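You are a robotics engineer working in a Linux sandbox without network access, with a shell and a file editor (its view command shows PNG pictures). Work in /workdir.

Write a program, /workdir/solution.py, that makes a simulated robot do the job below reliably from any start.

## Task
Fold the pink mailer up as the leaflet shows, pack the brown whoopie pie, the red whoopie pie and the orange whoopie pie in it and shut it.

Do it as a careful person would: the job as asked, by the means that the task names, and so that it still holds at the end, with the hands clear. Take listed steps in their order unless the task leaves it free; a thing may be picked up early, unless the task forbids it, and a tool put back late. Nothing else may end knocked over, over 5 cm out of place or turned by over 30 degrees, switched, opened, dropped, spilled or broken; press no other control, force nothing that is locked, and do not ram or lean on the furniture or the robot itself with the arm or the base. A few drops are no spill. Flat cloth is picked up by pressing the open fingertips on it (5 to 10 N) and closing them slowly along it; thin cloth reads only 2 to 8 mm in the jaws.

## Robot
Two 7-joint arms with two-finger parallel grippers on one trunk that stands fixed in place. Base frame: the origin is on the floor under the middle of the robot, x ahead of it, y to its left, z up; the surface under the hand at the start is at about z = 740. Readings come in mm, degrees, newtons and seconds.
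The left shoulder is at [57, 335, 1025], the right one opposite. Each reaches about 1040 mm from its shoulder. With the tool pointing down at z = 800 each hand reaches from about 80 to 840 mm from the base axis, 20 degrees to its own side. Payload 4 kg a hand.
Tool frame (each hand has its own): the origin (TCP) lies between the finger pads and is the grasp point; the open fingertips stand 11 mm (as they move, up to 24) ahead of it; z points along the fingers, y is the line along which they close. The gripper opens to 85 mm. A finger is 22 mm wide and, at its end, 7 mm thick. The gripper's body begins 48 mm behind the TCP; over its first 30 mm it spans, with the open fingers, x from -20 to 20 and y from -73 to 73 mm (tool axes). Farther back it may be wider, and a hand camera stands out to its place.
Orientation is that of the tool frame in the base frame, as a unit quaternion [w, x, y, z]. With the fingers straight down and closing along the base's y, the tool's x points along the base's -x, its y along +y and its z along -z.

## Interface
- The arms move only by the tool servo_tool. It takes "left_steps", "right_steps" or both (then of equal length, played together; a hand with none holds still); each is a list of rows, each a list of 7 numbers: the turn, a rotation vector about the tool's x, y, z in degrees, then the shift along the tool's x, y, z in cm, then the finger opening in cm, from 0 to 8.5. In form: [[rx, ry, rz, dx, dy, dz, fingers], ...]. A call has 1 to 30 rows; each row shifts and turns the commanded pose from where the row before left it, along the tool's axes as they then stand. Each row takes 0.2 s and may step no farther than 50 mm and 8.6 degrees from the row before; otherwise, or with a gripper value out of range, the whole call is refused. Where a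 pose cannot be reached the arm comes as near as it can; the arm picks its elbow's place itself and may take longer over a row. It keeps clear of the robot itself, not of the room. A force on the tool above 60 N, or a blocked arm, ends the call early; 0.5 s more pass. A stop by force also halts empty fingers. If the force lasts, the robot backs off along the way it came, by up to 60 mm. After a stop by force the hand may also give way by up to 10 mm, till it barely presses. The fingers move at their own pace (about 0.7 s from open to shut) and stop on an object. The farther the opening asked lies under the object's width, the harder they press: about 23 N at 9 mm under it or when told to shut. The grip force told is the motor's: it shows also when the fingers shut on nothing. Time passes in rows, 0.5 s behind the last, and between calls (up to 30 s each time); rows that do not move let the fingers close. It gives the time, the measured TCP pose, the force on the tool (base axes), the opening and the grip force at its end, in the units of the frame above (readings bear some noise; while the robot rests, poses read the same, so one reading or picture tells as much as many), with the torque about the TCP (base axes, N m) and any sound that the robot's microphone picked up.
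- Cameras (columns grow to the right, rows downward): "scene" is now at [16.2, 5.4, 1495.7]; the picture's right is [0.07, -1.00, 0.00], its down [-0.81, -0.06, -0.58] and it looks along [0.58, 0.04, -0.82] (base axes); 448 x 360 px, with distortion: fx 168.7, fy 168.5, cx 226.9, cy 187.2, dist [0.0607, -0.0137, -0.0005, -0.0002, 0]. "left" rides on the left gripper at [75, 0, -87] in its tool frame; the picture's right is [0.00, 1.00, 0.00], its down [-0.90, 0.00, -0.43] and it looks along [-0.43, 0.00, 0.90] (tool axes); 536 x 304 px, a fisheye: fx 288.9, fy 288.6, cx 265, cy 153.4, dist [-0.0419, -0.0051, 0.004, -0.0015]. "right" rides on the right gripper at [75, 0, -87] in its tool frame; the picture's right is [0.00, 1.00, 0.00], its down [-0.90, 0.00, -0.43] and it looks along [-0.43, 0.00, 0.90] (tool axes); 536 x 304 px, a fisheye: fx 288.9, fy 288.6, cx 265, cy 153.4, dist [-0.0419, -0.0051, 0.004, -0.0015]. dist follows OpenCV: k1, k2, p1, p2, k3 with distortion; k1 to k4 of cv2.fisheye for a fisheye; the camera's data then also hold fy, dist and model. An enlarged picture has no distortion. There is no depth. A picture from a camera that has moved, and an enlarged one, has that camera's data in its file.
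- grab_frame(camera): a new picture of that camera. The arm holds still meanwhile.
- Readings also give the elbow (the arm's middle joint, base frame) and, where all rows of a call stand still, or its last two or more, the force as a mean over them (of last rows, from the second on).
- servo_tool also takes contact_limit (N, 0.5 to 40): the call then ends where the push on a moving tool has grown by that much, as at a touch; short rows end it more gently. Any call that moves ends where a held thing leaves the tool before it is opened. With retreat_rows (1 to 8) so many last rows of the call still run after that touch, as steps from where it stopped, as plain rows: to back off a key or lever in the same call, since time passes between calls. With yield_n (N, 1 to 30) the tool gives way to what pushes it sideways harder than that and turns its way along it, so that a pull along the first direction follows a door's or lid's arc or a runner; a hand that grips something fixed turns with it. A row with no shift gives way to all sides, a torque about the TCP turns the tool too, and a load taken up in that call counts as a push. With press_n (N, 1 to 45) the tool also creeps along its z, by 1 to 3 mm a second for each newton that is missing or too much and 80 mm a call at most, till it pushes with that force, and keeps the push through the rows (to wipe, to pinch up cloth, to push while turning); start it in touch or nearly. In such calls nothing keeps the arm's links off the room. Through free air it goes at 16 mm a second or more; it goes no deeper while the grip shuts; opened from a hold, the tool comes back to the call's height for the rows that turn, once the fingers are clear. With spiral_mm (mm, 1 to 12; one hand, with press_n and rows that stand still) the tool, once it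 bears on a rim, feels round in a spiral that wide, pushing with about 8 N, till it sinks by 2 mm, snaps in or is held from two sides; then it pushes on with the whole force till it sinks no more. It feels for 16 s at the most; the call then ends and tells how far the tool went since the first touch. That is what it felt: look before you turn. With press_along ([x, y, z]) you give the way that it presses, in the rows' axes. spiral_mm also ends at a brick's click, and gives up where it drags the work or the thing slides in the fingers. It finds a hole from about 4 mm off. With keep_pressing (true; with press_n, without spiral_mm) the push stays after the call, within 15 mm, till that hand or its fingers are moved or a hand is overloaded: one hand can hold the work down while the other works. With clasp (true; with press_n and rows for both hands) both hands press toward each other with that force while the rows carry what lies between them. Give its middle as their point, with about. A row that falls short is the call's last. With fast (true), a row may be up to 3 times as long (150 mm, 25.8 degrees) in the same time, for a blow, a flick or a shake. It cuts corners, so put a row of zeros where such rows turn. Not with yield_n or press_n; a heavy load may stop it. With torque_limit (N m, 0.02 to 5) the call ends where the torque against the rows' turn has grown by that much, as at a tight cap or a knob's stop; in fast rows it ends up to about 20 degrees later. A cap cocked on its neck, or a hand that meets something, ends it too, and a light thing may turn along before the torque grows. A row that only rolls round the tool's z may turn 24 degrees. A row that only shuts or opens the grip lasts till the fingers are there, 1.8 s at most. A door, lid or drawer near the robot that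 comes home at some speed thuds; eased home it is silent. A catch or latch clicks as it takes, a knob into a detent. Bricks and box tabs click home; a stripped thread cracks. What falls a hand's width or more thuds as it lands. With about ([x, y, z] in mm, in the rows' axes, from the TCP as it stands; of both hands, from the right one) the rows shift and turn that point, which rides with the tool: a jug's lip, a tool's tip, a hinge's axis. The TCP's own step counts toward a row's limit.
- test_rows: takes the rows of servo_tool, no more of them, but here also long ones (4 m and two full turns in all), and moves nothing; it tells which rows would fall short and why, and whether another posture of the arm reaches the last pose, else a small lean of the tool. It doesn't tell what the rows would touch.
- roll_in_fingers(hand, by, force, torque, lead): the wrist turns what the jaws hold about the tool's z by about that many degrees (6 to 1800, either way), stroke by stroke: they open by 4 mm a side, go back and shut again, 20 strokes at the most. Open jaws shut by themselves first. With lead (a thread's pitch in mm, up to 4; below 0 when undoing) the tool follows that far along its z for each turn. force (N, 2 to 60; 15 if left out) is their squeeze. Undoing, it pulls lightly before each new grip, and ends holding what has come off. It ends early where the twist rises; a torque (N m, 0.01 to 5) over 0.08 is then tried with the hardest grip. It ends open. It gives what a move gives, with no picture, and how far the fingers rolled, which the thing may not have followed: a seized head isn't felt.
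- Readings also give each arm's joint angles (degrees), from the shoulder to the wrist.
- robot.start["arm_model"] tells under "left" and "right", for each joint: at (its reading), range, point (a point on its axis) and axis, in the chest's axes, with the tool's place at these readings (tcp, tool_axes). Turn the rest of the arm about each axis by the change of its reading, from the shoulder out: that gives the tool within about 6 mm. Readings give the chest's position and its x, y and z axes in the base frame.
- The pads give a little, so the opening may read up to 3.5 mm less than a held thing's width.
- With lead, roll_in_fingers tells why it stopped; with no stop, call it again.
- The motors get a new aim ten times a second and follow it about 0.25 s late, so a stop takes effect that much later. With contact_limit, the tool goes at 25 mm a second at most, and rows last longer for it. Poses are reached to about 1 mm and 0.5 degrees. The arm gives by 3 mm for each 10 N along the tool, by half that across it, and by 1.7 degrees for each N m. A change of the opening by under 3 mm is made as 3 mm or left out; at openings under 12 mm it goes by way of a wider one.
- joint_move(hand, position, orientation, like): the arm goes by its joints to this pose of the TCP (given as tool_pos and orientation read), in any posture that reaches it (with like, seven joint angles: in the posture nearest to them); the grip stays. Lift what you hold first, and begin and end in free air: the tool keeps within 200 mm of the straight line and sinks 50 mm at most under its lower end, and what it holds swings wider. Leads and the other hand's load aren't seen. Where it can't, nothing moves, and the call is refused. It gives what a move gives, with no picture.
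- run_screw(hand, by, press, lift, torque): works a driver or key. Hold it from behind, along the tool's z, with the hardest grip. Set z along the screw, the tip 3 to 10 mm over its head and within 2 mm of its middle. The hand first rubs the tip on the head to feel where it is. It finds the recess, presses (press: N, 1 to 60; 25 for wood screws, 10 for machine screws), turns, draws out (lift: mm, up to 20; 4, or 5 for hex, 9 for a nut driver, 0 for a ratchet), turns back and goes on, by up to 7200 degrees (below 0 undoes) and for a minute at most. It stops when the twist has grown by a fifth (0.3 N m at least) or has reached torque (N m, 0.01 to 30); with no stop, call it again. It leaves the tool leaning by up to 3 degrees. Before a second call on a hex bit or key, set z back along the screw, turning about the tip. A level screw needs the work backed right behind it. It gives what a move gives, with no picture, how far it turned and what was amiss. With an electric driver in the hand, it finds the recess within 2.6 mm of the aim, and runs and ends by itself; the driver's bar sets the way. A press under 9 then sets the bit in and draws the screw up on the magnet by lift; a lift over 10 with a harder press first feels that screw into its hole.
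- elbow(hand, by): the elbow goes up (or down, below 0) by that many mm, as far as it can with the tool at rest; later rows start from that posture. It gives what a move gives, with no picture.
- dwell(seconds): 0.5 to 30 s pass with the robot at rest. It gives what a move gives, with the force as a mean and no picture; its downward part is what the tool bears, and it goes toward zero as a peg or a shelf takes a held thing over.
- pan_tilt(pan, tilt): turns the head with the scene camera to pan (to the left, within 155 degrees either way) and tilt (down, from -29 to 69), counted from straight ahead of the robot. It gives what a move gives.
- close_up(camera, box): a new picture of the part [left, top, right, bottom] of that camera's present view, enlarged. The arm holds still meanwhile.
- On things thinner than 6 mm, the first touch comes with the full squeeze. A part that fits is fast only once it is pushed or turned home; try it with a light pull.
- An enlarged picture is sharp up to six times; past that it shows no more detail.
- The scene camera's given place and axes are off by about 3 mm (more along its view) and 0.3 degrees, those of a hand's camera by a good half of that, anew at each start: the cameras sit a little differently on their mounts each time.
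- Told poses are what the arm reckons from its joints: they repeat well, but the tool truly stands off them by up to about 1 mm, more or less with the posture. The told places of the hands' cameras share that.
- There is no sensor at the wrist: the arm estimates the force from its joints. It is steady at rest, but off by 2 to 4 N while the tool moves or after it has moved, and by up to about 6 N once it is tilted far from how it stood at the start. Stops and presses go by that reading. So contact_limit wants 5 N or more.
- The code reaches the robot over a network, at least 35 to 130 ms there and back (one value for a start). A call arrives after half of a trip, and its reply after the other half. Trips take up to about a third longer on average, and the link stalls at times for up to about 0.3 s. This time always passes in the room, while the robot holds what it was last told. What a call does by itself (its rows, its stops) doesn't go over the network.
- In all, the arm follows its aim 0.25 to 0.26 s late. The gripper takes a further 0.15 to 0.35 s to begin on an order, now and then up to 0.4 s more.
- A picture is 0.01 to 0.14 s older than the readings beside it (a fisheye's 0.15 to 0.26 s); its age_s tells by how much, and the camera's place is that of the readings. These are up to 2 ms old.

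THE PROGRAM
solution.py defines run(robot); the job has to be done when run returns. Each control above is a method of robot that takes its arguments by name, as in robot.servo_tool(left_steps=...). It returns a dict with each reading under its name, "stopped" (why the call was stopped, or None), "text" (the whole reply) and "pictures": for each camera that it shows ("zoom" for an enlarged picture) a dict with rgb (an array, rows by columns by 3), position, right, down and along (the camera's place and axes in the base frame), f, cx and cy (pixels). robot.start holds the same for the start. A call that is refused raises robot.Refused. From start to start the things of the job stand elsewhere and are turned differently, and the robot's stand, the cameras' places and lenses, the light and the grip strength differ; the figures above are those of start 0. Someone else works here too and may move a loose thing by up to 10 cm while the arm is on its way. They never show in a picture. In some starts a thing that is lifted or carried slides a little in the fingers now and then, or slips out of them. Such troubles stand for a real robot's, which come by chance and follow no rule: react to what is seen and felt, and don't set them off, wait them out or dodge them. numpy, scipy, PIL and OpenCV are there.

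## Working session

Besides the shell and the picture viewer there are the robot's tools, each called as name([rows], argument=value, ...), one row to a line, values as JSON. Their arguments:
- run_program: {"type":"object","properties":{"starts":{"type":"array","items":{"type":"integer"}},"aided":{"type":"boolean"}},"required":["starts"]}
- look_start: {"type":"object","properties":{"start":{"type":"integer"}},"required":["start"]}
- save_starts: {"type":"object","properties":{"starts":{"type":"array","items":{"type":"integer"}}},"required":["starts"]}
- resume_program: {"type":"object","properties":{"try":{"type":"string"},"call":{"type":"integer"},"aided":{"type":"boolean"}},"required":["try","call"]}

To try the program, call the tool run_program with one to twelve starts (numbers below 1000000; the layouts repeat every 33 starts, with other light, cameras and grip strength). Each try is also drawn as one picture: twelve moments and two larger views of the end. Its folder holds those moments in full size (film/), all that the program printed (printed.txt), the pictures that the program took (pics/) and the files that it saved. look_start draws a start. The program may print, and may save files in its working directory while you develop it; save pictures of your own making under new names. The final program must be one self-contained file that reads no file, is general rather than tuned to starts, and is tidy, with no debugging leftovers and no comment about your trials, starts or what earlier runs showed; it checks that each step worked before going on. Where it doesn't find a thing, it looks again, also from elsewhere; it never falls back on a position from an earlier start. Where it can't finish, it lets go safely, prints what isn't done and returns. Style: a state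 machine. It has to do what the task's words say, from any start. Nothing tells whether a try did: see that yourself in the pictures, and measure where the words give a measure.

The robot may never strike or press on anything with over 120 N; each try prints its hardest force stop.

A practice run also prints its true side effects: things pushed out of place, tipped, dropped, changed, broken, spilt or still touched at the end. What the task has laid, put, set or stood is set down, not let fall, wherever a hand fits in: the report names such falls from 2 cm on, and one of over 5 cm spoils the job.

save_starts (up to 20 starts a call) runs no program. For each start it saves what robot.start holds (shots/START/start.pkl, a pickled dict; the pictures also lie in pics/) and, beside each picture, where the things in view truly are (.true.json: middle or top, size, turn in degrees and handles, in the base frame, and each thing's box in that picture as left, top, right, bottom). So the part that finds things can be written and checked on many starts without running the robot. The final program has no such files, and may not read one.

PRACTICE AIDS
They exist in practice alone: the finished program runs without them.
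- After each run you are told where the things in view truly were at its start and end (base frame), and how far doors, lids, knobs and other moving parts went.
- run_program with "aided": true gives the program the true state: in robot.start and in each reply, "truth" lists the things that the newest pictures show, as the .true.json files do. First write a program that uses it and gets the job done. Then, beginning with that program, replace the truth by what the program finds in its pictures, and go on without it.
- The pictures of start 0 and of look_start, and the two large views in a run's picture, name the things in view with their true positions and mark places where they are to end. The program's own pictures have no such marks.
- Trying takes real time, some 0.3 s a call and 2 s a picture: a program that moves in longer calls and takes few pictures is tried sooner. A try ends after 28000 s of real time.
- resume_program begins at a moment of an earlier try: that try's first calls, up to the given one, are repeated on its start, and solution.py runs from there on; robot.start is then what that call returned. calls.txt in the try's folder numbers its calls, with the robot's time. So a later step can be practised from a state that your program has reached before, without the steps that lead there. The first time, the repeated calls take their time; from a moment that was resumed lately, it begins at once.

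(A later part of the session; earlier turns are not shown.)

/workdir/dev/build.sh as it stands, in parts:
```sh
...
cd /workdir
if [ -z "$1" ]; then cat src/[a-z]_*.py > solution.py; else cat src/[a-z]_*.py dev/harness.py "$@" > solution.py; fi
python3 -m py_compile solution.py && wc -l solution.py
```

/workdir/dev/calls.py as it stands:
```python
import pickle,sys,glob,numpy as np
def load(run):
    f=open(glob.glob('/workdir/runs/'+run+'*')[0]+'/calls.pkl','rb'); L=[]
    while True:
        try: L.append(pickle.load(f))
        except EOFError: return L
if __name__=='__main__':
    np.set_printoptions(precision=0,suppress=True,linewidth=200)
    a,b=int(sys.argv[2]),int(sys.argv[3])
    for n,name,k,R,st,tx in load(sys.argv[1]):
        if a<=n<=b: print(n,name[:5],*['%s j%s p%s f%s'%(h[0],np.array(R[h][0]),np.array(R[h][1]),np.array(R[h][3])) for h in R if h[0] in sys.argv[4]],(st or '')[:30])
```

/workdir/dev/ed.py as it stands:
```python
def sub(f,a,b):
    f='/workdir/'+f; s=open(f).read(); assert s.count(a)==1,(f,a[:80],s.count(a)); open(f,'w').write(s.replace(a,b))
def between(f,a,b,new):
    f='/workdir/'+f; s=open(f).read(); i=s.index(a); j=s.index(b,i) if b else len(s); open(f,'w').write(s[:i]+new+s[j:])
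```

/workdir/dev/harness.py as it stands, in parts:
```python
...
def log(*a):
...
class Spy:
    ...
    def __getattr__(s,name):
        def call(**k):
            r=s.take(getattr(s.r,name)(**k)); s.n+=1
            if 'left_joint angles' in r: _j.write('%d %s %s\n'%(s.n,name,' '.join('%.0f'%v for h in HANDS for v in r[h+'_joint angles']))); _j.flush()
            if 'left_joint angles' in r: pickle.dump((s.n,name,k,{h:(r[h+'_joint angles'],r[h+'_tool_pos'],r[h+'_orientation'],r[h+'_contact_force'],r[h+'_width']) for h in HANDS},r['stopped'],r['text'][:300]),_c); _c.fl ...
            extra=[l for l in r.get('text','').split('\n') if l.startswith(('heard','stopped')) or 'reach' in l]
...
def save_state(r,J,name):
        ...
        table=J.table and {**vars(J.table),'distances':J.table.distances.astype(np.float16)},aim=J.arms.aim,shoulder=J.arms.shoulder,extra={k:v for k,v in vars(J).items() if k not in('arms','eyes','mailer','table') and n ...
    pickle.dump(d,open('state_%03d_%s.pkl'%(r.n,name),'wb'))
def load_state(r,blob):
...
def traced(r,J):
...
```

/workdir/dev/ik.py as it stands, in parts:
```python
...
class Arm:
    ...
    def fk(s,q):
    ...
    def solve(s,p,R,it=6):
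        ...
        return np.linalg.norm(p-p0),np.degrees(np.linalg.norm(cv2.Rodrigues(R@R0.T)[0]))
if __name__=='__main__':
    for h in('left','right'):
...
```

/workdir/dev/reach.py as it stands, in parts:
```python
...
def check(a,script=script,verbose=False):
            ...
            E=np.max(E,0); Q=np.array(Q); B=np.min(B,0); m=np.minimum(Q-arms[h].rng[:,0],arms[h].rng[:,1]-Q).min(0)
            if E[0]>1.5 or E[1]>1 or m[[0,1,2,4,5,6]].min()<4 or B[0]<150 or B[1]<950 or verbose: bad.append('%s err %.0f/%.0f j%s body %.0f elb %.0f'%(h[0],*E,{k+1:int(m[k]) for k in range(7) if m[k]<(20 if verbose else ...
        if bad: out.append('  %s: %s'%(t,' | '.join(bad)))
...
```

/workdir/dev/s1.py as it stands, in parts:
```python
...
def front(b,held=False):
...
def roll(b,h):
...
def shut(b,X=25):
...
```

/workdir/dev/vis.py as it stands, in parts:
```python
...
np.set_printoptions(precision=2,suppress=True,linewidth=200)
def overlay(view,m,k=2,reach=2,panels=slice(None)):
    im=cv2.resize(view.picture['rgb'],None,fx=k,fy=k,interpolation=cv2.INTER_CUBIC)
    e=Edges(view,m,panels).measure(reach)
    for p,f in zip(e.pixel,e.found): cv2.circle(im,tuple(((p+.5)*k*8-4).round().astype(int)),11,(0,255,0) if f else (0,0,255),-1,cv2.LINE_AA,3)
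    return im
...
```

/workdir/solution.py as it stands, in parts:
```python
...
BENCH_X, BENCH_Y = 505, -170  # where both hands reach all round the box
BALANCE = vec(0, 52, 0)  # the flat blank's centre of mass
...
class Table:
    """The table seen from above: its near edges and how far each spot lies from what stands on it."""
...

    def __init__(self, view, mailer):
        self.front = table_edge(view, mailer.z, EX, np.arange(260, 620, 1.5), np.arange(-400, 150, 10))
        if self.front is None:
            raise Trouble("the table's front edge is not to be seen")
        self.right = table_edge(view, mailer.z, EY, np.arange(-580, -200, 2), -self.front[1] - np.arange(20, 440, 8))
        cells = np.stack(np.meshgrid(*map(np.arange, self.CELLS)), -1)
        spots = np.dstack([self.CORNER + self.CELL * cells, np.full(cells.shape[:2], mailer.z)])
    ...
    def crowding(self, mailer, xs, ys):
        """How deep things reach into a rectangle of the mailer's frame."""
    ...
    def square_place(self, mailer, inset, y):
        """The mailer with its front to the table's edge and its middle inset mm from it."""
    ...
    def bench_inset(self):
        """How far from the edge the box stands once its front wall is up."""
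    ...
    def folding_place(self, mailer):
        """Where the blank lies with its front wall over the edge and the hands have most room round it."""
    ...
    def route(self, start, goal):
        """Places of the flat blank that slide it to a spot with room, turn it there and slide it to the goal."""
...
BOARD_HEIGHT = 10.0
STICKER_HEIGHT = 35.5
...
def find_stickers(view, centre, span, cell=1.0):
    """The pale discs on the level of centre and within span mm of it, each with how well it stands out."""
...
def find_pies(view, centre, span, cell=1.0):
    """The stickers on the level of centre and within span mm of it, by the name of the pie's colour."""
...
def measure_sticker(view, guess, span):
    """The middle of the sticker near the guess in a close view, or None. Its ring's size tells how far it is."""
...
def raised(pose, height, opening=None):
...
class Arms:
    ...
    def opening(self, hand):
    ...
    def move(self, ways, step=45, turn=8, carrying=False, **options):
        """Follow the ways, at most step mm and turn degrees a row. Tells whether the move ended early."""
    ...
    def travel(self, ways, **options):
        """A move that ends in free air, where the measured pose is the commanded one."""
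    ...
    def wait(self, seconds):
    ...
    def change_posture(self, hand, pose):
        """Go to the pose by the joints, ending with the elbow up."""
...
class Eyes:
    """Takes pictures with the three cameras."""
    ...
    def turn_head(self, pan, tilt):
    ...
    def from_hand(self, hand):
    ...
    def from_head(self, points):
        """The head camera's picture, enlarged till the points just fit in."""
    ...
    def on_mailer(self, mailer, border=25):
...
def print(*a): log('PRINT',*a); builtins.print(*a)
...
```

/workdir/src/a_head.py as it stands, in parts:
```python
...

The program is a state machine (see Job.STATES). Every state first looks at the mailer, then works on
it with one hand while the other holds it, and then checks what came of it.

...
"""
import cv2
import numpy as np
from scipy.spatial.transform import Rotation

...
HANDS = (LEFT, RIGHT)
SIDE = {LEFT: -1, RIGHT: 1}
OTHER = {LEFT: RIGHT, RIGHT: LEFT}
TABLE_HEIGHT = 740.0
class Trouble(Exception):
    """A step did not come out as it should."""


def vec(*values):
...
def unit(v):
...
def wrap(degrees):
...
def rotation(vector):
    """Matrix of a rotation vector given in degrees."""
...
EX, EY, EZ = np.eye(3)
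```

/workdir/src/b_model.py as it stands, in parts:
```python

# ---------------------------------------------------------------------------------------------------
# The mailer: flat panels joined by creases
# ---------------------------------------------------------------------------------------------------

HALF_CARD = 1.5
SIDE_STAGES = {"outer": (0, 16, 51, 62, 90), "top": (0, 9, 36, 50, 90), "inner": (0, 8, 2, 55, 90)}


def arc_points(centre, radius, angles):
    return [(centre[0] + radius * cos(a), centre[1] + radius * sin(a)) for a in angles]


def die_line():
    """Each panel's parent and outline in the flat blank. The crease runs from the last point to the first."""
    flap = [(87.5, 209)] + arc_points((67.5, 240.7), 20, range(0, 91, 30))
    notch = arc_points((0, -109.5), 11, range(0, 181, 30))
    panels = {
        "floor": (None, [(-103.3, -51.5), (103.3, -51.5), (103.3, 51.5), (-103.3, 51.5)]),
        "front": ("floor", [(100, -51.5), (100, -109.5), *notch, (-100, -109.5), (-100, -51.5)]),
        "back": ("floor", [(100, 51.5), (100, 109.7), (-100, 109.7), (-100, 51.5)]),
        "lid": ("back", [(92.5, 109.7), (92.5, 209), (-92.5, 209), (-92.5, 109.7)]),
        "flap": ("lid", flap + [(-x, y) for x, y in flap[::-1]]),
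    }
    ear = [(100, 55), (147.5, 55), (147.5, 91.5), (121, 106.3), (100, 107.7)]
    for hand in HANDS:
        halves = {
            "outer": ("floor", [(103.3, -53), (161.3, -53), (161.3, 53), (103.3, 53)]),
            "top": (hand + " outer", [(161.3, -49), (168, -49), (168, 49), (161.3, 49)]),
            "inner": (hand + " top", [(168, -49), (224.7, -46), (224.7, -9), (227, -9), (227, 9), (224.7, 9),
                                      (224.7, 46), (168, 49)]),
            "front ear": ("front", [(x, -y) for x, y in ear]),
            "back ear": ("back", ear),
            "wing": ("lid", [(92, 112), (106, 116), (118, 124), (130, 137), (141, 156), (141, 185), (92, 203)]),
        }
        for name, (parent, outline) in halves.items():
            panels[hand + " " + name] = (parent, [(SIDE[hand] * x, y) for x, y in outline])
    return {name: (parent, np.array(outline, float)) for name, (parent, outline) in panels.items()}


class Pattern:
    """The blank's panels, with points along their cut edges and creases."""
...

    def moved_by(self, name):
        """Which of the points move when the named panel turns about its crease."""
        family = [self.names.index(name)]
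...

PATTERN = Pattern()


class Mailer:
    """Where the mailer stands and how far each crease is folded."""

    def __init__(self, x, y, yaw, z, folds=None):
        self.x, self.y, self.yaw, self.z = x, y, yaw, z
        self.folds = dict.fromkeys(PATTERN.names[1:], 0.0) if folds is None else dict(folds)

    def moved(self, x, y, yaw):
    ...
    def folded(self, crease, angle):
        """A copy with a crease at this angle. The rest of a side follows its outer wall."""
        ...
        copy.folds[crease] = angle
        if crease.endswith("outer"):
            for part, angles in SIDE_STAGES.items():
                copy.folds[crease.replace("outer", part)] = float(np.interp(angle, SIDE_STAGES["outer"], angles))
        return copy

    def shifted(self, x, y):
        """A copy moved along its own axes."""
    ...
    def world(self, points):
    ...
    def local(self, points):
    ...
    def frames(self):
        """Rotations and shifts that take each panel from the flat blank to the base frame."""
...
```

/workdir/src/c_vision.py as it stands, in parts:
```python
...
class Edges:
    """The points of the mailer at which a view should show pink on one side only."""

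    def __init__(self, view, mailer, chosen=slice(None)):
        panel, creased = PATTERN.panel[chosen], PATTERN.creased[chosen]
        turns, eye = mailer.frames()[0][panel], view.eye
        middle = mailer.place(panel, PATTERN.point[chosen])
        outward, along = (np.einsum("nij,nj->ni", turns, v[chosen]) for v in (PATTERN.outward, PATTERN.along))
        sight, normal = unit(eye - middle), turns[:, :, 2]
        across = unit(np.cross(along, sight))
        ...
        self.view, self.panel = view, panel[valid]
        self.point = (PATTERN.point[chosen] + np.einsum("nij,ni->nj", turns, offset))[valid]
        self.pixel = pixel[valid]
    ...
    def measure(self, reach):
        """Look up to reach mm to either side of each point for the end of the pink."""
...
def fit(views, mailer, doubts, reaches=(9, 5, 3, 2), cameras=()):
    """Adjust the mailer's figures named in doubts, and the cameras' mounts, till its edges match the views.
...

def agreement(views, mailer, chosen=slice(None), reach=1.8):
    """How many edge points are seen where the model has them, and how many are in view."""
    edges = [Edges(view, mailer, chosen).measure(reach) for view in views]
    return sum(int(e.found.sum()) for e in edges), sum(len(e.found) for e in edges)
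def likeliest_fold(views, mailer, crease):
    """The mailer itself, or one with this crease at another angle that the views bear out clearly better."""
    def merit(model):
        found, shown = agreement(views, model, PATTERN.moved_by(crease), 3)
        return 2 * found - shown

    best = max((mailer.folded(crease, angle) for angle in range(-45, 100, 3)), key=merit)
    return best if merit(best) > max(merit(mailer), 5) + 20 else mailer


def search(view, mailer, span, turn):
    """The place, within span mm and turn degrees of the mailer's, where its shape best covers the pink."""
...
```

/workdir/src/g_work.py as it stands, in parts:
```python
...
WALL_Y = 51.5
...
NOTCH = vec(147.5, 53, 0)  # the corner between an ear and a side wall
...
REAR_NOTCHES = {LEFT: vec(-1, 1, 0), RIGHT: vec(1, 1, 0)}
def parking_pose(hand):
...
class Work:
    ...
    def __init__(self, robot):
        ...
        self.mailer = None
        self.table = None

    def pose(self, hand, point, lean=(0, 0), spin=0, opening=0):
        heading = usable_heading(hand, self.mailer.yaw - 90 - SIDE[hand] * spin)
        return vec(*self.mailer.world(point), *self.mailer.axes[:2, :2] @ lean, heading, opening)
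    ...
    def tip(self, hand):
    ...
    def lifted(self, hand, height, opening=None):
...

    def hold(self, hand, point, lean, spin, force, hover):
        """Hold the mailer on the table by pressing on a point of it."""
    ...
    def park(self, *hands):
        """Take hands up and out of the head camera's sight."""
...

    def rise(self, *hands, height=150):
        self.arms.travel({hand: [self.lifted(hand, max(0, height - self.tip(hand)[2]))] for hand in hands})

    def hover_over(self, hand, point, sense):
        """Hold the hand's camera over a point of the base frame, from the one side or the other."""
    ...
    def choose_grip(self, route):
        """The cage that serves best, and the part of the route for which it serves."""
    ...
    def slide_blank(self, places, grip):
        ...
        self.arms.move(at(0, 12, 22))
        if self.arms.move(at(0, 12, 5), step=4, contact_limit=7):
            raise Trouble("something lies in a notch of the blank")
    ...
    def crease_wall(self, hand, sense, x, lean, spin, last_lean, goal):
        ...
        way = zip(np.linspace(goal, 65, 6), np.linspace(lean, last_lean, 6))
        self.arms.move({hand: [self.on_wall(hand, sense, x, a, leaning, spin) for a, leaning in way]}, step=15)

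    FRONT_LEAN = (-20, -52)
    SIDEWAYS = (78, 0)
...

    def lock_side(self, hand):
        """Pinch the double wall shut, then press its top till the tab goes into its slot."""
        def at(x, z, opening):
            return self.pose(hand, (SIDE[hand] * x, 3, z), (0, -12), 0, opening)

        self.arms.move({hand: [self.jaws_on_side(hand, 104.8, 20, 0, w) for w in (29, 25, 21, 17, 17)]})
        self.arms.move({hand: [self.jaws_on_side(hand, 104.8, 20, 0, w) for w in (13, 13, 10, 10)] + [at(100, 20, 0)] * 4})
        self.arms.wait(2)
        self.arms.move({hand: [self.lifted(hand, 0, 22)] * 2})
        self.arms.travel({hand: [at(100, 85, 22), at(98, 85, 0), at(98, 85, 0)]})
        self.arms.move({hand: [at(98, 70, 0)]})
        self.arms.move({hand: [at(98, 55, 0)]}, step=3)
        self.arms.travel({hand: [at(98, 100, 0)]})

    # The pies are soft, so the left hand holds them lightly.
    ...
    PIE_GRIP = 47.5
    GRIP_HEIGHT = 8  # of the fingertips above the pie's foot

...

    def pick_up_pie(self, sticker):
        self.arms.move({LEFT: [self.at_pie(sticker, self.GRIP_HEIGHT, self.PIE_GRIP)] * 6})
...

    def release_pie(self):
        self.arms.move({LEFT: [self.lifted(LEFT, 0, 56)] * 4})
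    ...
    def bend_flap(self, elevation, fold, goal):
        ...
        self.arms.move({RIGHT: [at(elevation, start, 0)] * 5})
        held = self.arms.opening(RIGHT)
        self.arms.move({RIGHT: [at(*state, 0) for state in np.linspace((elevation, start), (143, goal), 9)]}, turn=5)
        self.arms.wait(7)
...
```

```bash
cd /workdir; python3 - <<'EOF'
import sys; sys.path.insert(0,'dev')
from ed import *
sub('src/c_vision.py','''        found, shown = agreement(views, model, PATTERN.moved_by(crease), 3)
''','''        found, shown = agreement(views, model, 3)
''')
sub('src/c_vision.py','''    best = max((mailer.folded(crease, angle) for angle in range(-45, 100, 3)), key=merit)
    return best if merit(best) > max(merit(mailer), 5) + 20 else mailer
''','''    angles = range(-42 if crease.endswith(("ear", "lid")) else 0, 97, 4)
    best = max((mailer.folded(crease, angle) for angle in angles), key=merit)
    return best if merit(best) > merit(mailer) + 20 else mailer
''')
sub('src/c_vision.py','''    def __init__(self, view, mailer, chosen=slice(None)):
        panel, creased = PATTERN.panel[chosen], PATTERN.creased[chosen]
        turns, eye = mailer.frames()[0][panel], view.eye
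        middle = mailer.place(panel, PATTERN.point[chosen])
        outward, along = (np.einsum("nij,nj->ni", turns, v[chosen]) for v in (PATTERN.outward, PATTERN.along))
''','''    def __init__(self, view, mailer):
        panel, creased = PATTERN.panel, PATTERN.creased
        turns, eye = mailer.frames()[0][panel], view.eye
        middle = mailer.place(panel, PATTERN.point)
        outward, along = (np.einsum("nij,nj->ni", turns, v) for v in (PATTERN.outward, PATTERN.along))
''')
sub('src/c_vision.py','(PATTERN.point[chosen] + np.einsum','(PATTERN.point + np.einsum')
sub('src/c_vision.py','def agreement(views, mailer, chosen=slice(None), reach=1.8):','def agreement(views, mailer, reach=1.8):')
sub('src/c_vision.py','Edges(view, mailer, chosen).measure(reach)','Edges(view, mailer).measure(reach)')
between('src/b_model.py','\n    def moved_by(self, name):','\n\nPATTERN = Pattern()','')
sub('src/a_head.py','''import cv2
import numpy as np
''','''from collections import Counter, namedtuple
from contextlib import suppress

import cv2
import numpy as np
''')
sub('src/a_head.py','''    """A step did not come out as it should."""
''','''    """A step did not come out as it should. It may name an earlier state that can put this right."""

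    def __init__(self, reason, back_to=None):
        super().__init__(reason)
        self.back_to = back_to
''')
sub('src/a_head.py','(see Job.STATES). Every state first looks at the mailer, then works on\nit with one hand while the other holds it, and then checks what came of it.',
 '(see STATES). In most states one hand holds the mailer, the cameras\nmeasure it, the other hand folds a part of it, and the cameras check what came of that.')

sub('src/g_work.py','''    def lock_side(self, hand):
        """Pinch the double wall shut, then press its top till the tab goes into its slot."""
        def at(x, z, opening):
            return self.pose(hand, (SIDE[hand] * x, 3, z), (0, -12), 0, opening)

        self.arms.move({hand: [self.jaws_on_side(hand, 104.8, 20, 0, w) for w in (29, 25, 21, 17, 17)]})
        self.arms.move({hand: [self.jaws_on_side(hand, 104.8, 20, 0, w) for w in (13, 13, 10, 10)] + [at(100, 20, 0)] * 4})
        self.arms.wait(2)
        self.arms.move({hand: [self.lifted(hand, 0, 22)] * 2})
        self.arms.travel({hand: [at(100, 85, 22), at(98, 85, 0), at(98, 85, 0)]})
        self.arms.move({hand: [at(98, 70, 0)]})
        self.arms.move({hand: [at(98, 55, 0)]}, step=3)
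        self.arms.travel({hand: [at(98, 100, 0)]})
''','''    def over_side(self, hand, x, z, opening):
        return self.pose(hand, (SIDE[hand] * x, 3, z), (0, -12), 0, opening)

    def pinch_side(self, hand):
        """Close the jaws that stand astride the double wall, till the inner wall is upright."""
        def narrowing(*openings):
            return [self.jaws_on_side(hand, 104.8, 20, 0, opening) for opening in openings]

        self.arms.move({hand: narrowing(29, 25, 21, 17, 17)})
        self.arms.move({hand: narrowing(13, 13, 10, 10) + [self.over_side(hand, 100, 20, 0)] * 4})
        self.arms.wait(2)
        self.arms.move({hand: [self.lifted(hand, 0, 22)] * 2})
        self.arms.travel({hand: [self.over_side(hand, 100, 85, 22)]})

    def press_side(self, hand, height):
        """Press on the top of the double wall, so that its tab goes into the slot."""
        self.arms.travel({hand: [self.over_side(hand, 98, 85, 0)] * 2})
        self.arms.move({hand: [self.over_side(hand, 98, 70, 0)]})
        self.arms.move({hand: [self.over_side(hand, 98, height, 0)]}, step=3)
        self.arms.travel({hand: [self.over_side(hand, 98, 100, 0)]})
''')
between('src/g_work.py','    def pick_up_pie(self, sticker):','    def release_pie(self):','''    def holds_pie(self):
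        return self.arms.reading["left_grip_force"] > 0.6 and abs(self.arms.opening(LEFT) - self.PIE_GRIP) < 3

    def pick_up_pie(self, sticker):
        self.arms.move({LEFT: [self.at_pie(sticker, self.GRIP_HEIGHT, self.PIE_GRIP)] * 6})
        self.picked_at = self.arms.aim[LEFT]
        self.arms.move({LEFT: [self.lifted(LEFT, 12)]}, step=6)

    def carry_pie(self, x, y):
        """Take the pie over the wall and stand it on the box's floor."""
        start, end = self.lifted(LEFT, 64 - self.tip(LEFT)[2]), self.in_box(x, y - 15, 82, self.PIE_GRIP)
        way = [start, *self.round_lid(start, self.in_box(0, -5, 82, self.PIE_GRIP)), end]
        legs = ((way + [self.in_box(x, y, 52, self.PIE_GRIP)], 25),
                ([self.in_box(x, y, 2 * HALF_CARD + self.GRIP_HEIGHT + 2, self.PIE_GRIP)], 7))
        for way, step in legs:
            if not self.holds_pie() or self.arms.move({LEFT: way}, step=step, carrying=True):
                raise Trouble("the pie is not in the fingers")

    def put_pie_back(self):
        start, end = self.lifted(LEFT, max(0, 82 - self.tip(LEFT)[2])), raised(self.picked_at, 60)
        self.arms.move({LEFT: [start, *self.round_lid(start, end), end]}, step=25)
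        self.arms.move({LEFT: [raised(self.picked_at, 2)]}, step=7)

''')
sub('src/g_work.py','GRIP_HEIGHT = 8','GRIP_HEIGHT = 7')
sub('src/g_work.py','''        self.table = None

''','''        self.table = None
        self.picked_at = None

''')
sub('src/g_work.py','''        held = self.arms.opening(RIGHT)
''','''        if self.arms.opening(RIGHT) < 1.2:
            raise Trouble("the flap is not in the fingers")
''')
sub('src/g_work.py','''step=15)
        return held
''','''step=15)
''')
open('/workdir/src/h_job.py','w').write('''

# ---------------------------------------------------------------------------------------------------
# The job
# ---------------------------------------------------------------------------------------------------

WORK_AREA = [(x, y, TABLE_HEIGHT) for x in (270, 1000) for y in (-560, 420)]
PLACE_DOUBTS = {"x": 8, "y": 8, "yaw": 3}
PIE_PLACES = {"brown": (-60, 19), "red": (60, 19), "orange": (0, -7)}


class Job(Work):
    """What is done in each state, guided by the cameras."""

    def __init__(self, robot):
        super().__init__(robot)
        self.eyes = Eyes(robot)
        self.stickers = {}
        self.attempt = 0

    # Looking at the mailer

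    @staticmethod
    def match(views, guess, doubts):
        """The fitted mailer, and the share of its edges that the views bear out."""
        mailer, _ = fit(views, guess, doubts)
        found, shown = agreement(views, mailer)
        return mailer, found / max(shown, 40)

    def look(self, *creases):
        """Measure the mailer's place and folds anew, above all the named ones. Tells how far it has moved."""
        before = self.mailer
        doubts = {name: 10 if name in creases else 2 for name, angle in before.folds.items()
                  if name in creases or abs(angle) > 5} | PLACE_DOUBTS
        views = [self.eyes.on_mailer(before), *map(self.eyes.from_hand, HANDS)]
        mailer, share = self.match(views, before, doubts)
        if share < 0.4:
            views[0] = self.eyes.on_mailer(before, 150)
            other = self.match(views, search(views[0], before, 144, 66), doubts)
            mailer, share = max((mailer, share), other, key=lambda found: found[1])
        if creases and (other := likeliest_fold(views, mailer, creases[0])) is not mailer:
            mailer, share = self.match(views, other, doubts)
        if share < 0.25:
            raise Trouble("the mailer is not to be seen")
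        self.mailer = mailer
        return float(np.linalg.norm(mailer.world([NOTCH, -NOTCH]) - before.world([NOTCH, -NOTCH]), axis=1).max())

    def look_under_hand(self, *creases):
        """Measure the mailer once a hand holds it."""
        if self.look(*creases) > 20:
            raise Trouble("the mailer is not where the holding hand went")

    def verify(self, folds, least):
        """Look whether the creases rest about as given, the first of them at the least angle or more."""
        self.mailer.folds.update(folds)
        self.look(*folds)
        crease = next(iter(folds))
        if self.mailer.folds[crease] < least:
            raise Trouble(f"the crease of the {crease} panel rests at {self.mailer.folds[crease]:.0f} degrees")

    def calibrate(self, hands):
        """Learn how the cameras sit on their mounts from views of the flat blank from opposite sides."""
        views = [self.eyes.on_mailer(self.mailer)]
        for hand in hands:
            for sense in (SIDE[hand], -SIDE[hand]):
                self.hover_over(hand, self.mailer.world(BALANCE) - SIDE[hand] * 90 * EY, sense)
                views.append(self.eyes.from_hand(hand))
            self.park(hand)
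        cameras = [self.eyes.cameras[name] for name in ("scene", *hands)]
        self.mailer, _ = fit(views, self.mailer, PLACE_DOUBTS, (12, 8, 5, 3, 2, 2), cameras=cameras)

    def inset(self):
        """How far the middle of the floor lies from the table's front edge."""
        normal, offset = self.table.front
        return self.mailer.origin @ normal - offset

    def elevation(self):
        return 180 - self.mailer.folds["back"] - self.mailer.folds["lid"]

    # The flat blank

    def survey(self):
        for hand in HANDS:
            self.arms.change_posture(hand, parking_pose(hand))
        self.eyes.turn_head((-3, -22, 16)[self.attempt % 3], 54)
        view = self.eyes.from_head(WORK_AREA)
        rough = search(view, Mailer(560, -150, 0, TABLE_HEIGHT), 240, 180)
        self.mailer, share = self.match([view], rough, PLACE_DOUBTS)
        if share < 0.25:
            raise Trouble("the mailer is not to be seen")
        self.calibrate([RIGHT])
        self.table = Table(self.eyes.from_head(WORK_AREA), self.mailer)

    def lay_at_edge(self):
        goal = self.table.folding_place(self.mailer)
        for _ in range(10):
            x, y, _ = goal.local(self.mailer.origin)
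            askew = abs(wrap(self.mailer.yaw - goal.yaw))
            if abs(x) < 12 and abs(y) < 5 and askew < 2.5:
                return
            if abs(x) < 12 + y and y > 3 * askew - 4 and askew < 10:
                steps = np.linspace(self.mailer.origin, goal.origin, int(np.hypot(x, y) / 6) + 2)
                turns = np.linspace(wrap(self.mailer.yaw - goal.yaw), 0, len(steps))
                grip, places = REAR_NOTCHES, [goal.moved(*at[:2], goal.yaw + t) for at, t in zip(steps, turns)]
            else:
                grip, places = self.choose_grip(self.table.route(self.mailer, goal.shifted(0, 35)))
            self.over_notches(places, grip)
            if self.look() < 5:
                self.slide_blank(places, grip)
                self.mailer = places[-1]
                self.look()
        raise Trouble("the blank does not come to the table's edge")

    def measure_blank(self):
        self.park(*HANDS)
        self.look()
        self.calibrate(HANDS)

    # The walls

    def check_overhang(self):
        square = self.table.square_place(self.mailer, WALL_Y, self.mailer.y)
        if abs(self.inset() - WALL_Y) > 14 or abs(wrap(self.mailer.yaw - square.yaw)) > 6:
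            raise Trouble("the front wall does not overhang the table's edge",
                          back_to="lay the blank at the table's edge" if self.mailer.folds["back"] < 30 else None)

    def raise_back_wall(self):
        self.look()
        self.check_overhang()
        flat = self.mailer.folds["back"] < 10
        self.get_under_lid(rock=flat)
        if flat:
            self.verify({"back": 15, "lid": 10}, least=8)
        self.look_under_hand()
        self.fold_back_wall(156 + 2 * self.attempt)

    def raise_front_wall(self):
        self.check_overhang()
        x = 45 if self.mailer.y > -235 else -25  # far to the right, the left wrist would meet the right shoulder
        self.hold_floor_from_right(x + 35)
        self.look_under_hand()
        self.fold_front_wall(x, 156 + 2 * self.attempt)

    def move_to_bench(self):
        for _ in range(3):
            distance = self.table.bench_inset() - self.inset()
            if distance < 12:
                return
            self.push_back(distance)
            self.mailer = self.mailer.shifted(0, distance)
            self.look()
        raise Trouble("the mailer does not slide back from the table's edge")

    def turn_ear_in(self, hand, sense):
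        self.brace(OTHER[hand])
        self.look_under_hand()
        self.fold_ear(hand, sense, 155 + 3 * self.attempt)

    def raise_side(self, hand):
        self.brace(OTHER[hand])
        self.look_under_hand()
        self.pick_up_side(hand, 5 + self.attempt)
        self.verify(side_folds(hand, 16), least=8)
        self.stand_up_side(hand)

    def roll_side_in(self, hand):
        self.brace(OTHER[hand])
        self.look_under_hand()
        self.arms.heard = ""
        self.roll_side(hand)
        self.pinch_side(hand)

    def lock_side(self, hand):
        self.brace(OTHER[hand])
        if self.attempt and "click" not in self.arms.heard:
            self.look_under_hand()
            self.roll_side(hand)
            self.pinch_side(hand)
        self.press_side(hand, 55.5 - self.attempt)
        if "click" not in self.arms.heard:
            raise Trouble(f"the {hand} tab has not clicked into its slot")
        self.mailer.folds.update({hand + " front ear": 90, hand + " back ear": 90})

    def bring_near(self):
        """Push the box toward the left hand, which is to pack it, as far as there is room."""
        self.rise(*HANDS)
        self.park(LEFT)
        self.look()
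        room = [distance for distance in range(20, int(BENCH_Y - self.mailer.y), 5)
                if not self.table.crowding(self.mailer, (-215 - distance, -100), (-70, 200))]
        if room:
            self.push_left(max(room))
            self.mailer = self.mailer.shifted(-max(room), 0)
        self.park(RIGHT)
        self.look()

    # The pies

    def spot_pie(self, colour):
        """The place of a pie's sticker as the head camera has it."""
        for x, y, span in ((690, 190, 280), (640, -60, 400)):
            if colour not in self.stickers:
                self.park(LEFT)
                centre = vec(x, y, self.mailer.z + BOARD_HEIGHT + STICKER_HEIGHT)
                view = self.eyes.from_head([centre + (dx, dy, 0) for dx in (-span, span) for dy in (-span, span)])
                self.stickers.update(find_pies(view, centre, span, 1.5))
            if colour in self.stickers:
                return self.stickers.pop(colour)
        raise Trouble(f"the {colour} pie is not to be seen")

    def home_in_on_pie(self, colour, sticker):
        """Bring the open left fingers down round the pie. Returns the place of its sticker."""
        for _ in range(4):
            clear = self.lifted(LEFT, max(0, 60 - self.tip(LEFT)[2]))
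            self.arms.travel({LEFT: [clear, self.at_pie(sticker, 120, 70)]})
            sticker = find_pies(self.eyes.from_hand(LEFT), sticker, 140).get(colour)
            if sticker is None:
                raise Trouble(f"the {colour} pie is not to be seen")
            for height, slack in ((50, 10), (self.GRIP_HEIGHT, 4)):
                self.arms.travel({LEFT: [self.at_pie(sticker, height, 70)]}, step=12)
                measured = measure_sticker(self.eyes.from_hand(LEFT), sticker, slack)
                if measured is None:
                    break
                sticker = measured
            else:
                return sticker
        raise Trouble(f"the {colour} pie does not keep its place")

    def packed_pies(self):
        """Where pies lie in the box, as the left hand sees them from above it."""
        view = self.eyes.from_hand(LEFT)
        stickers = find_stickers(view, self.mailer.world((0, 0, 2 * HALF_CARD + STICKER_HEIGHT)), 100)
        places = [self.mailer.local(sticker)[:2] for sticker, _ in stickers]
        return [place for place in places if (np.abs(place) < (80, 36)).all()]

    def count_packed(self):
        self.arms.travel({LEFT: self.round_lid(self.arms.aim[LEFT], self.in_box(0, -5, 95, 0))
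                          + [self.in_box(0, -5, 95, 0)]})
        return len(self.packed_pies())

    def pack_pie(self, colour):
        number = list(PIE_PLACES).index(colour) + 1
        goal = vec(*PIE_PLACES[colour])
        place = np.clip(goal, -28, 28)  # the fingers have no room to open nearer to a side wall
        if not self.attempt or self.count_packed() < number:
            sticker = self.spot_pie(colour)
            if self.tip(LEFT)[0] > -150:
                self.arms.travel({LEFT: self.round_lid(self.arms.aim[LEFT], self.at_pie(sticker, 120, 70))})
            self.pick_up_pie(self.home_in_on_pie(colour, sticker))
            self.carry_pie(*place)
            self.release_pie()
        pies = self.packed_pies()
        if len(pies) < number:
            raise Trouble(f"the {colour} pie is not to be seen in the box")
        if goal[0]:
            self.shove_pie(min(pies, key=lambda pie: np.linalg.norm(pie - place)), goal)
        self.look()

    # The lid

    def turn_wing_in(self, hand):
        self.hold_rim(OTHER[hand])
        self.look_under_hand("lid")
        self.fold_wing(hand, self.elevation(), 18 - self.attempt)

    def crease_flap(self):
        self.hold_rim(LEFT)
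        self.look_under_hand("lid")
        self.bend_flap(self.elevation(), self.mailer.folds["flap"], 118)

    def crease_lid(self):
        self.hold_rim(LEFT)
        self.lower_lid(self.elevation())

    def tuck_in(self):
        self.tuck_flap(self.elevation(), self.mailer.folds["flap"], 4 * self.attempt)

    def press_shut(self):
        self.press_lid(self.elevation())

    def withdraw(self):
        """Let go of everything and take both hands out of the way, whatever they were doing."""
        self.stickers.clear()
        steps = [(self.put_pie_back,)] if self.holds_pie() else []
        steps += [(self.back_off, hand) for hand in HANDS] + [(self.park, hand) for hand in HANDS]
        steps += [(self.arms.change_posture, hand, parking_pose(hand)) for hand in HANDS]
        for action, *arguments in steps:
            with suppress(Trouble, self.arms.robot.Refused):
                action(*arguments)
''')
open('/workdir/src/i_states.py','w').write('''

# ---------------------------------------------------------------------------------------------------
# The state machine
#
# A state has worked once the creases of its outcome rest about as given, the first of them at the least
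# angle or more; states without an outcome check their work themselves. Then the next state follows.
# After a failure the hands withdraw, and the state is entered again, or the earlier one that is named.
# ---------------------------------------------------------------------------------------------------

State = namedtuple("State", "action arguments outcome least back_to", defaults=((), {}, 0, None))
ATTEMPTS = 4


def side_states(hand):
    return {
        f"raise the {hand} side": State(Job.raise_side, (hand,), side_folds(hand, 51), 35),
        f"roll the {hand} side in": State(Job.roll_side_in, (hand,), side_folds(hand, 90), 78),
        f"lock the {hand} side": State(Job.lock_side, (hand,)),
    }


STATES = {
    "find the mailer": State(Job.survey),
    "lay the blank at the table's edge": State(Job.lay_at_edge),
    "measure the blank": State(Job.measure_blank),
    "raise the back wall": State(Job.raise_back_wall, (),
                                 {"back": 92, "lid": -20, "left back ear": -40, "right back ear": -40}, 86),
    "raise the front wall": State(Job.raise_front_wall, (),
                                  {"front": 93, "left front ear": -37, "right front ear": -37}, 86),
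    "push the mailer back from the edge": State(Job.move_to_bench),
    **{f"turn the {hand} {end} ear in": State(Job.turn_ear_in, (hand, sense), {f"{hand} {end} ear": 86}, 70)
       for hand in (RIGHT, LEFT) for end, sense in (("front", -1), ("back", 1))},
    **side_states(LEFT),
    **side_states(RIGHT),
    "bring the box near the pies": State(Job.bring_near),
    **{f"pack the {colour} pie": State(Job.pack_pie, (colour,)) for colour in PIE_PLACES},
    **{f"turn the {hand} wing in": State(Job.turn_wing_in, (hand,), {hand + " wing": 93}, 78) for hand in HANDS},
    "crease the flap": State(Job.crease_flap, (), {"flap": 66, "lid": -20}, 50),
    "lower the lid": State(Job.crease_lid, (), {"lid": 47, "flap": 66}, 35),
    "tuck the flap in": State(Job.tuck_in, (), {"lid": 69, "flap": 102}, 60),
    "press the lid shut": State(Job.press_shut, (), {"lid": 91, "flap": 89}, 84, back_to="tuck the flap in"),
}


def enter(job, state, disturbed):
    """Carry a state out and check it. After a disturbance, first see what is left to do."""
    if disturbed and job.table:
        job.look(*state.outcome)
        if state.outcome and job.mailer.folds[next(iter(state.outcome))] >= state.least:
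            return
    state.action(job, *state.arguments)
    if state.outcome:
        job.verify(state.outcome, state.least)


def run(robot):
    job, names, failures = Job(robot), list(STATES), Counter()
    index, disturbed = 0, False
    while index < len(names):
        name = names[index]
        job.attempt = failures[name]
        try:
            enter(job, STATES[name], disturbed)
            index, disturbed = index + 1, False
        except (Trouble, robot.Refused) as trouble:
            print(f"Could not {name}: {trouble}")
            failures[name] += 1
            job.withdraw()
            if failures[name] == ATTEMPTS:
                print("Not done: " + "; ".join(names[index:]))
                return
            index, disturbed = names.index(getattr(trouble, "back_to", None) or STATES[name].back_to or name), True
    job.park(*HANDS)
    print("The mailer is folded up, packed and shut.")
''')
sub('src/b_model.py','''        if crease.endswith("outer"):
            for part, angles in SIDE_STAGES.items():
                copy.folds[crease.replace("outer", part)] = float(np.interp(angle, SIDE_STAGES["outer"], angles))
''','''        if crease.endswith("outer"):
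            copy.folds.update(side_folds(crease.split()[0], angle))
''')
sub('src/b_model.py','''SIDE_STAGES = {"outer": (0, 16, 51, 62, 90), "top": (0, 9, 36, 50, 90), "inner": (0, 8, 2, 55, 90)}
''','')
sub('src/b_model.py','''PATTERN = Pattern()

''','''PATTERN = Pattern()


def side_folds(hand, outer):
    """The three creases of a side as they stand while its outer wall goes through this angle."""
    stages = {"outer": (0, 16, 51, 62, 90), "top": (0, 9, 36, 50, 90), "inner": (0, 8, 2, 55, 90)}
    return {f"{hand} {part}": float(np.interp(outer, stages["outer"], angles)) for part, angles in stages.items()}

''')
EOF
sed -i 's/def overlay(view,m,k=2,reach=2,panels=slice(None))/def overlay(view,m,k=2,reach=2)/; s/Edges(view,m,panels)/Edges(view,m)/' dev/vis.py
dev/build.sh; python3 -c "
import solution; print(list(solution.STATES))"; python3 dev/calls.py 062_start5 393 397 r; python3 - <<'EOF'
import sys; sys.path.insert(0,'/workdir/dev')
import calls
L=calls.load('062_start5')
print([(n,round(R['right'][4],1),round(R['left'][4],1)) for n,name,k,R,st,tx in L if n in(1,2,20,21,77,291,292,294,395,394,393)])
EOF
```

```text
1765 solution.py
['find the mailer', "lay the blank at the table's edge", 'measure the blank', 'raise the back wall', 'raise the front wall', 'push the mailer back from the edge', 'turn the right front ear in', 'turn the right back ear in', 'turn the left front ear in', 'turn the left back ear in', 'raise the left side', 'roll the left side in', 'lock the left side', 'raise the right side', 'roll the right side in', 'lock the right side', 'bring the box near the pies', 'pack the brown pie', 'pack the red pie', 'pack the orange pie', 'turn the left wing in', 'turn the right wing in', 'crease the flap', 'lower the lid', 'tuck the flap in', 'press the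 lid shut']
393 servo r j[-20.  66. -85.  68.  66.  94.  42.] p[ 622. -242.  918.] f[2. 2. 0.] 
394 servo r j[-20.  66. -85.  67.  65.  95.  42.] p[ 621. -242.  926.] f[-2.  2. -0.] 
395 servo r j[-25.  72. -66. 132. 154.  90. -33.] p[ 630. -242.  880.] f[ 4. -2.  7.] 
396 dwell r j[-25.  72. -66. 132. 154.  90. -33.] p[ 630. -242.  880.] f[ 4. -2.  7.] 
397 servo r j[-31.  59. -81. 128. 121.  74. -20.] p[ 591. -241.  916.] f[1. 1. 2.] 
[(1, 85.1, 85.1), (2, 85.1, 85.1), (20, 0.0, 0.0), (21, 0.0, 0.0), (291, 0.0, 48.0), (292, 0.0, 48.0), (294, 0.0, 48.0), (393, 70.4, 0.0), (394, 2.9, 0.0), (395, 2.9, 0.0)]
```

```bash
cd /workdir; python3 - <<'EOF'
import sys; sys.path.insert(0,'dev')
from ed import *
sub('src/g_work.py','''    def rise(self, *hands, height=150):
        self.arms.travel({hand: [self.lifted(hand, max(0, height - self.tip(hand)[2]))] for hand in hands})
''','''    def rise(self, *hands, height=150):
        self.arms.travel({hand: [self.at_least(hand, height)] for hand in hands})
''')
sub('src/g_work.py','''    def hold(self, hand, point, lean, spin, force, hover):''','''    def at_least(self, hand, height):
        """The hand's pose, lifted to this height above the table if it is lower."""
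        return self.lifted(hand, max(0, TABLE_HEIGHT + height - self.arms.aim[hand][2]))

    def hold(self, hand, point, lean, spin, force, hover):''')
sub('src/g_work.py','start, end = self.lifted(LEFT, 64 - self.tip(LEFT)[2]), self.in_box','start, end = self.at_least(LEFT, 64), self.in_box')
sub('src/g_work.py','start, end = self.lifted(LEFT, max(0, 82 - self.tip(LEFT)[2])), raised','start, end = self.at_least(LEFT, 82), raised')
sub('src/h_job.py','''            clear = self.lifted(LEFT, max(0, 60 - self.tip(LEFT)[2]))
            self.arms.travel({LEFT: [clear, self.at_pie(sticker, 120, 70)]})
''','''            self.arms.travel({LEFT: [self.at_least(LEFT, 60), self.at_pie(sticker, 120, 70)]})
''')
between('dev/harness.py',"TRACE=[",None,'''TRACE=['look','calibrate','slide_blank','home_in_on_pie','packed_pies','push_left','withdraw']
BLOB=None; LAST=None
_run,_enter,_Job=run,enter,Job
class Finished(BaseException): pass
def run(robot):
    global Job,enter
    r=Spy(robot)
    J,first=load_state(r,BLOB) if BLOB else (Job(r),None)
    traced(r,J); Job=lambda robot:J; pending=[first]
    def enter(job,state,disturbed):
        name=[k for k,v in STATES.items() if v is state][0]
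        if pending[0] and name!=pending[0]: return
        pending[0]=None
        log(r.n,'t%.0f'%r.t,'==',name); save_state(r,J,name); HOOK(name,J,r)
        _enter(job,state,disturbed)
        if LAST and LAST in name: raise Finished()
    try: _run(r)
    except Finished: pass
    except Exception: log(traceback.format_exc()[-900:]); builtins.print('CRASH')
def HOOK(name,J,r): pass
''')
sub('dev/harness.py',"open('state_%03d_%s.pkl'%(r.n,name),'wb')","open('state_%03d_%s.pkl'%(r.n,name.replace(' ','_').replace(\"'\",'')),'wb')")
EOF
cat > dev/sim.py <<'EOF'
# sim.py x0,y0,x1,y1 ... : run the states on a kinematic fake robot with min-norm IK; prints small joint margins
from vis import *
import ik
def step(a,q,p,R,n=3):
    for i in range(n):
        p0,R0,P,A=a.fk(q); e=np.r_[(p-p0)/500,cv2.Rodrigues(R@R0.T)[0][:,0]]; J=np.vstack([np.cross(A,p0-P).T/500,A.T]); free=np.ones(7,bool)
        for _ in range(3):
            Jf=J*free; d=np.degrees(Jf.T@np.linalg.solve(Jf@Jf.T+1e-4*np.eye(6),e)); bad=((q+d<a.rng[:,0])|(q+d>a.rng[:,1]))&free
            if not bad.any(): break
            free&=~bad
        q=np.clip(q+d*min(1,25/np.abs(d).max()),*a.rng.T)
    p0,R0,P,A=a.fk(q); return q,(np.linalg.norm(p-p0),np.degrees(np.linalg.norm(cv2.Rodrigues(R@R0.T)[0]))),P
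def swivel(P):
    u=unit(P[5]-P[1]); e=P[3]-P[1]; up=unit(EZ-u*u[2]); return np.degrees(np.arctan2(np.cross(up,e)@u,up@e))
def elbow(a,q,by):
    p,R,P,A=a.fk(q); z0=P[3][2]
    for i in range(100):
        p0,R0,P,A=a.fk(q); J=np.vstack([np.cross(A,p0-P).T/500,A.T]); n=np.linalg.svd(J)[2][-1]; g=np.cross(A[:3],P[3]-P[:3])[:,2]@n[:3]
        q2,e,P2=step(a,np.clip(q+3*n*np.sign(g*by),*a.rng.T),p,R,2)
        if (P2[3][2]-P[3][2])*np.sign(by)<0.05 or e[0]>1 or abs(P2[3][2]-z0)>abs(by): break
        q=q2
    return q
class Fake:
    class Refused(Exception): pass
    def __init__(s):
        s.start=ik.S; s.r=dict(s.start); s.log=[]; s.tag=''; s.t=0; s.calls=0; s.A={h:ik.Arm(h) for h in HANDS}; s.q={h:np.array(s.r[h+'_joint angles']) for h in HANDS}
        s.p={h:np.array(s.r[h+'_tool_pos']) for h in HANDS}; s.R={h:Rotation.from_quat(np.roll(s.r[h+'_orientation'],-1)).as_matrix() for h in HANDS}; s.w={h:85 for h in HANDS}
    def reply(s,stopped=None):
        r=dict(s.r,text='heard: click',stopped=stopped,left_grip_force=2); s.calls+=1
        for h in HANDS: r[h+'_tool_pos']=s.p[h].copy(); r[h+'_orientation']=np.roll(Rotation.from_matrix(s.R[h]).as_quat(),1); r[h+'_width']=max(s.w[h],2); r[h+'_joint angles']=s.q[h]
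        return r
    def servo_tool(s,**k):
        hs=[h for h in HANDS if h+'_steps' in k]; n=len(k[hs[0]+'_steps']); assert n<=30; touch=k.get('contact_limit',99)<6.5
        if touch: n=max(1,n-2)
        for i in range(n):
            for h in hs:
                row=np.array(k[h+'_steps'][i]); assert np.linalg.norm(row[:3])<8.6 and np.linalg.norm(row[3:6])<5 and 0<=row[6]<=8.5,row
                s.p[h]=s.p[h]+s.R[h]@row[3:6]*10; s.R[h]=s.R[h]@rotation(row[:3]); s.w[h]=row[6]*10
                s.q[h],e,P=step(s.A[h],s.q[h],s.p[h],s.R[h]); s.log.append((s.tag,h,s.q[h],e,P,s.p[h],s.R[h],s.w[h],s.calls))
            s.t+=.2
        s.t+=.6
        return s.reply('touch' if touch else None)
    def dwell(s,seconds): s.t+=seconds; return s.reply()
    def elbow(s,hand,by): s.q[hand]=elbow(s.A[hand],s.q[hand],by); s.t+=1.5; return s.reply()
    def joint_move(s,hand,position,orientation,like):
        s.p[hand]=vec(*position); s.R[hand]=Rotation.from_quat(np.roll(orientation,-1)).as_matrix(); s.t+=3
        s.q[hand]=step(s.A[hand],vec(*like),s.p[hand],s.R[hand],40)[0]; return s.reply()
class FT:
    def __init__(s,x0,x1,y1,y0): s.front=(EX,x0-52); s.x1=x1; s.d=y1-y0
    square_place=Table.square_place
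    def bench_inset(s): return s.x1-s.front[1]
    def crowding(s,m,xs,ys): return -215-xs[0]>s.d
def play(a,pies=((660,220),(620,145),(580,70))):
    x0,y0,x1,y1=a; f=Fake(); J=Job(f); J.mailer=Mailer(x0,y0,-90,740); J.table=FT(x0,x1,y1,y0); J.look=lambda *c:0
    P=dict(zip(PIE_PLACES,pies)); J.stickers={k:vec(*v,785) for k,v in P.items()}
    def home(c,st):
        for h in(120,50,7): J.arms.travel({LEFT:[J.at_least(LEFT,60),J.at_pie(st,h,70)][h<100:]})
        return st
    J.home_in_on_pie=home; J.packed_pies=lambda:[vec(-28,19),vec(28,19),vec(0,-7)]
    for h in HANDS: J.arms.change_posture(h,parking_pose(h))
    J.eyes.on_mailer=lambda m:None; J.eyes.from_hand=lambda h:None; globals()['fit']=lambda v,m,*a,**k:(m,None)
    for name,st in list(STATES.items())[2:]: f.tag=name; enter(J,st,False)
    return f
def report(a,verbose=False):
    f=play(a); out=[str(a)+' time %.0f calls %d'%(f.t,f.calls)]
    for t in dict.fromkeys(l[0] for l in f.log):
        s=''
        for h in HANDS:
            L=[l for l in f.log if l[0]==t and l[1]==h]
            if not L: continue
            Q=np.array([l[2] for l in L]); E=np.max([l[3] for l in L],0); rng=f.A[h].rng; m=np.minimum(Q-rng[:,0],rng[:,1]-Q).min(0); sw=[swivel(l[4]) for l in L]; j6=Q[:,5].min(); eb=min(l[4][3][2] for l in L)
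            if verbose or E[0]>1.5 or E[1]>1 or m[[0,1,2,4,5,6]].min()<6 or j6<12 or eb<950:
                s+=' | %s sw %.0f..%.0f%s%s%s %s'%(h[0],min(sw),max(sw),' ERR %.0f/%.0f'%tuple(E) if E[0]>1.5 or E[1]>1 else '',' j6min %.0f'%j6 if j6<20 else '',' elb %.0f'%eb if eb<1000 else '',' '.join('j%d:%.0f'%(k+1,m[k]) for k in(0,1,2,4,5,6) if m[k]<(15 if verbose else 6)))
        if s: out.append('  %-28s%s'%(t[:28],s))
    return '\n'.join(out)
if __name__=='__main__':
    from multiprocessing import Pool
    v='-v' in sys.argv; cases=[(tuple(float(x) for x in c.split(',')),v) for c in sys.argv[1:] if c!='-v']
    for o in Pool(2).starmap(report,cases): print(o)
EOF
time python3 dev/sim.py -v 397,-170,505,-170; python3 dev/sim.py 397,-320,505,-230 497,-260,530,-210 547,-170,580,-170 447,-200,505,-170
```

```text
/workdir/dev/sim.py:11: RuntimeWarning: divide by zero encountered in scalar divide
  q=np.clip(q+d*min(1,25/np.abs(d).max()),*a.rng.T)
multiprocessing.pool.RemoteTraceback: 
"""
Traceback (most recent call last):
  File "/workdir/dev/sim.py", line 65, in report
    f=play(a); out=[str(a)+' time %.0f calls %d'%(f.t,f.calls)]
  File "/workdir/dev/sim.py", line 62, in play
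    for name,st in list(STATES.items())[2:]: f.tag=name; enter(J,st,False)
                                                         ~~~~~^^^^^^^^^^^^
  File "all.py", line 1745, in enter
  File "all.py", line 1522, in measure_blank
  File "all.py", line 1475, in calibrate
  File "all.py", line 407, in fit
  File "all.py", line 329, in __init__
AttributeError: 'NoneType' object has no attribute 'eye'
"""

The above exception was the direct cause of the following exception:

Traceback (most recent call last):
  File "/workdir/dev/sim.py", line 79, in <module>
    for o in Pool(2).starmap(report,cases): print(o)
             ~~~~~~~~~~~~~~~^^^^^^^^^^^^^^
AttributeError: 'NoneType' object has no attribute 'eye'

real	0m0.582s
user	0m0.686s
sys	0m0.071s
/workdir/dev/sim.py:11: RuntimeWarning: divide by zero encountered in scalar divide
  q=np.clip(q+d*min(1,25/np.abs(d).max()),*a.rng.T)
/workdir/dev/sim.py:11: RuntimeWarning: divide by zero encountered in scalar divide
  q=np.clip(q+d*min(1,25/np.abs(d).max()),*a.rng.T)
multiprocessing.pool.RemoteTraceback: 
"""
Traceback (most recent call last):
  File "/workdir/dev/sim.py", line 65, in report
    f=play(a); out=[str(a)+' time %.0f calls %d'%(f.t,f.calls)]
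  File "/workdir/dev/sim.py", line 62, in play
    for name,st in list(STATES.items())[2:]: f.tag=name; enter(J,st,False)
                                                         ~~~~~^^^^^^^^^^^^
  File "all.py", line 1745, in enter
  File "all.py", line 1522, in measure_blank
  File "all.py", line 1475, in calibrate
  File "all.py", line 407, in fit
  File "all.py", line 329, in __init__
AttributeError: 'NoneType' object has no attribute 'eye'
"""

The above exception was the direct cause of the following exception:

Traceback (most recent call last):
  File "/workdir/dev/sim.py", line 79, in <module>
    for o in Pool(2).starmap(report,cases): print(o)
             ~~~~~~~~~~~~~~~^^^^^^^^^^^^^^
AttributeError: 'NoneType' object has no attribute 'eye'
```

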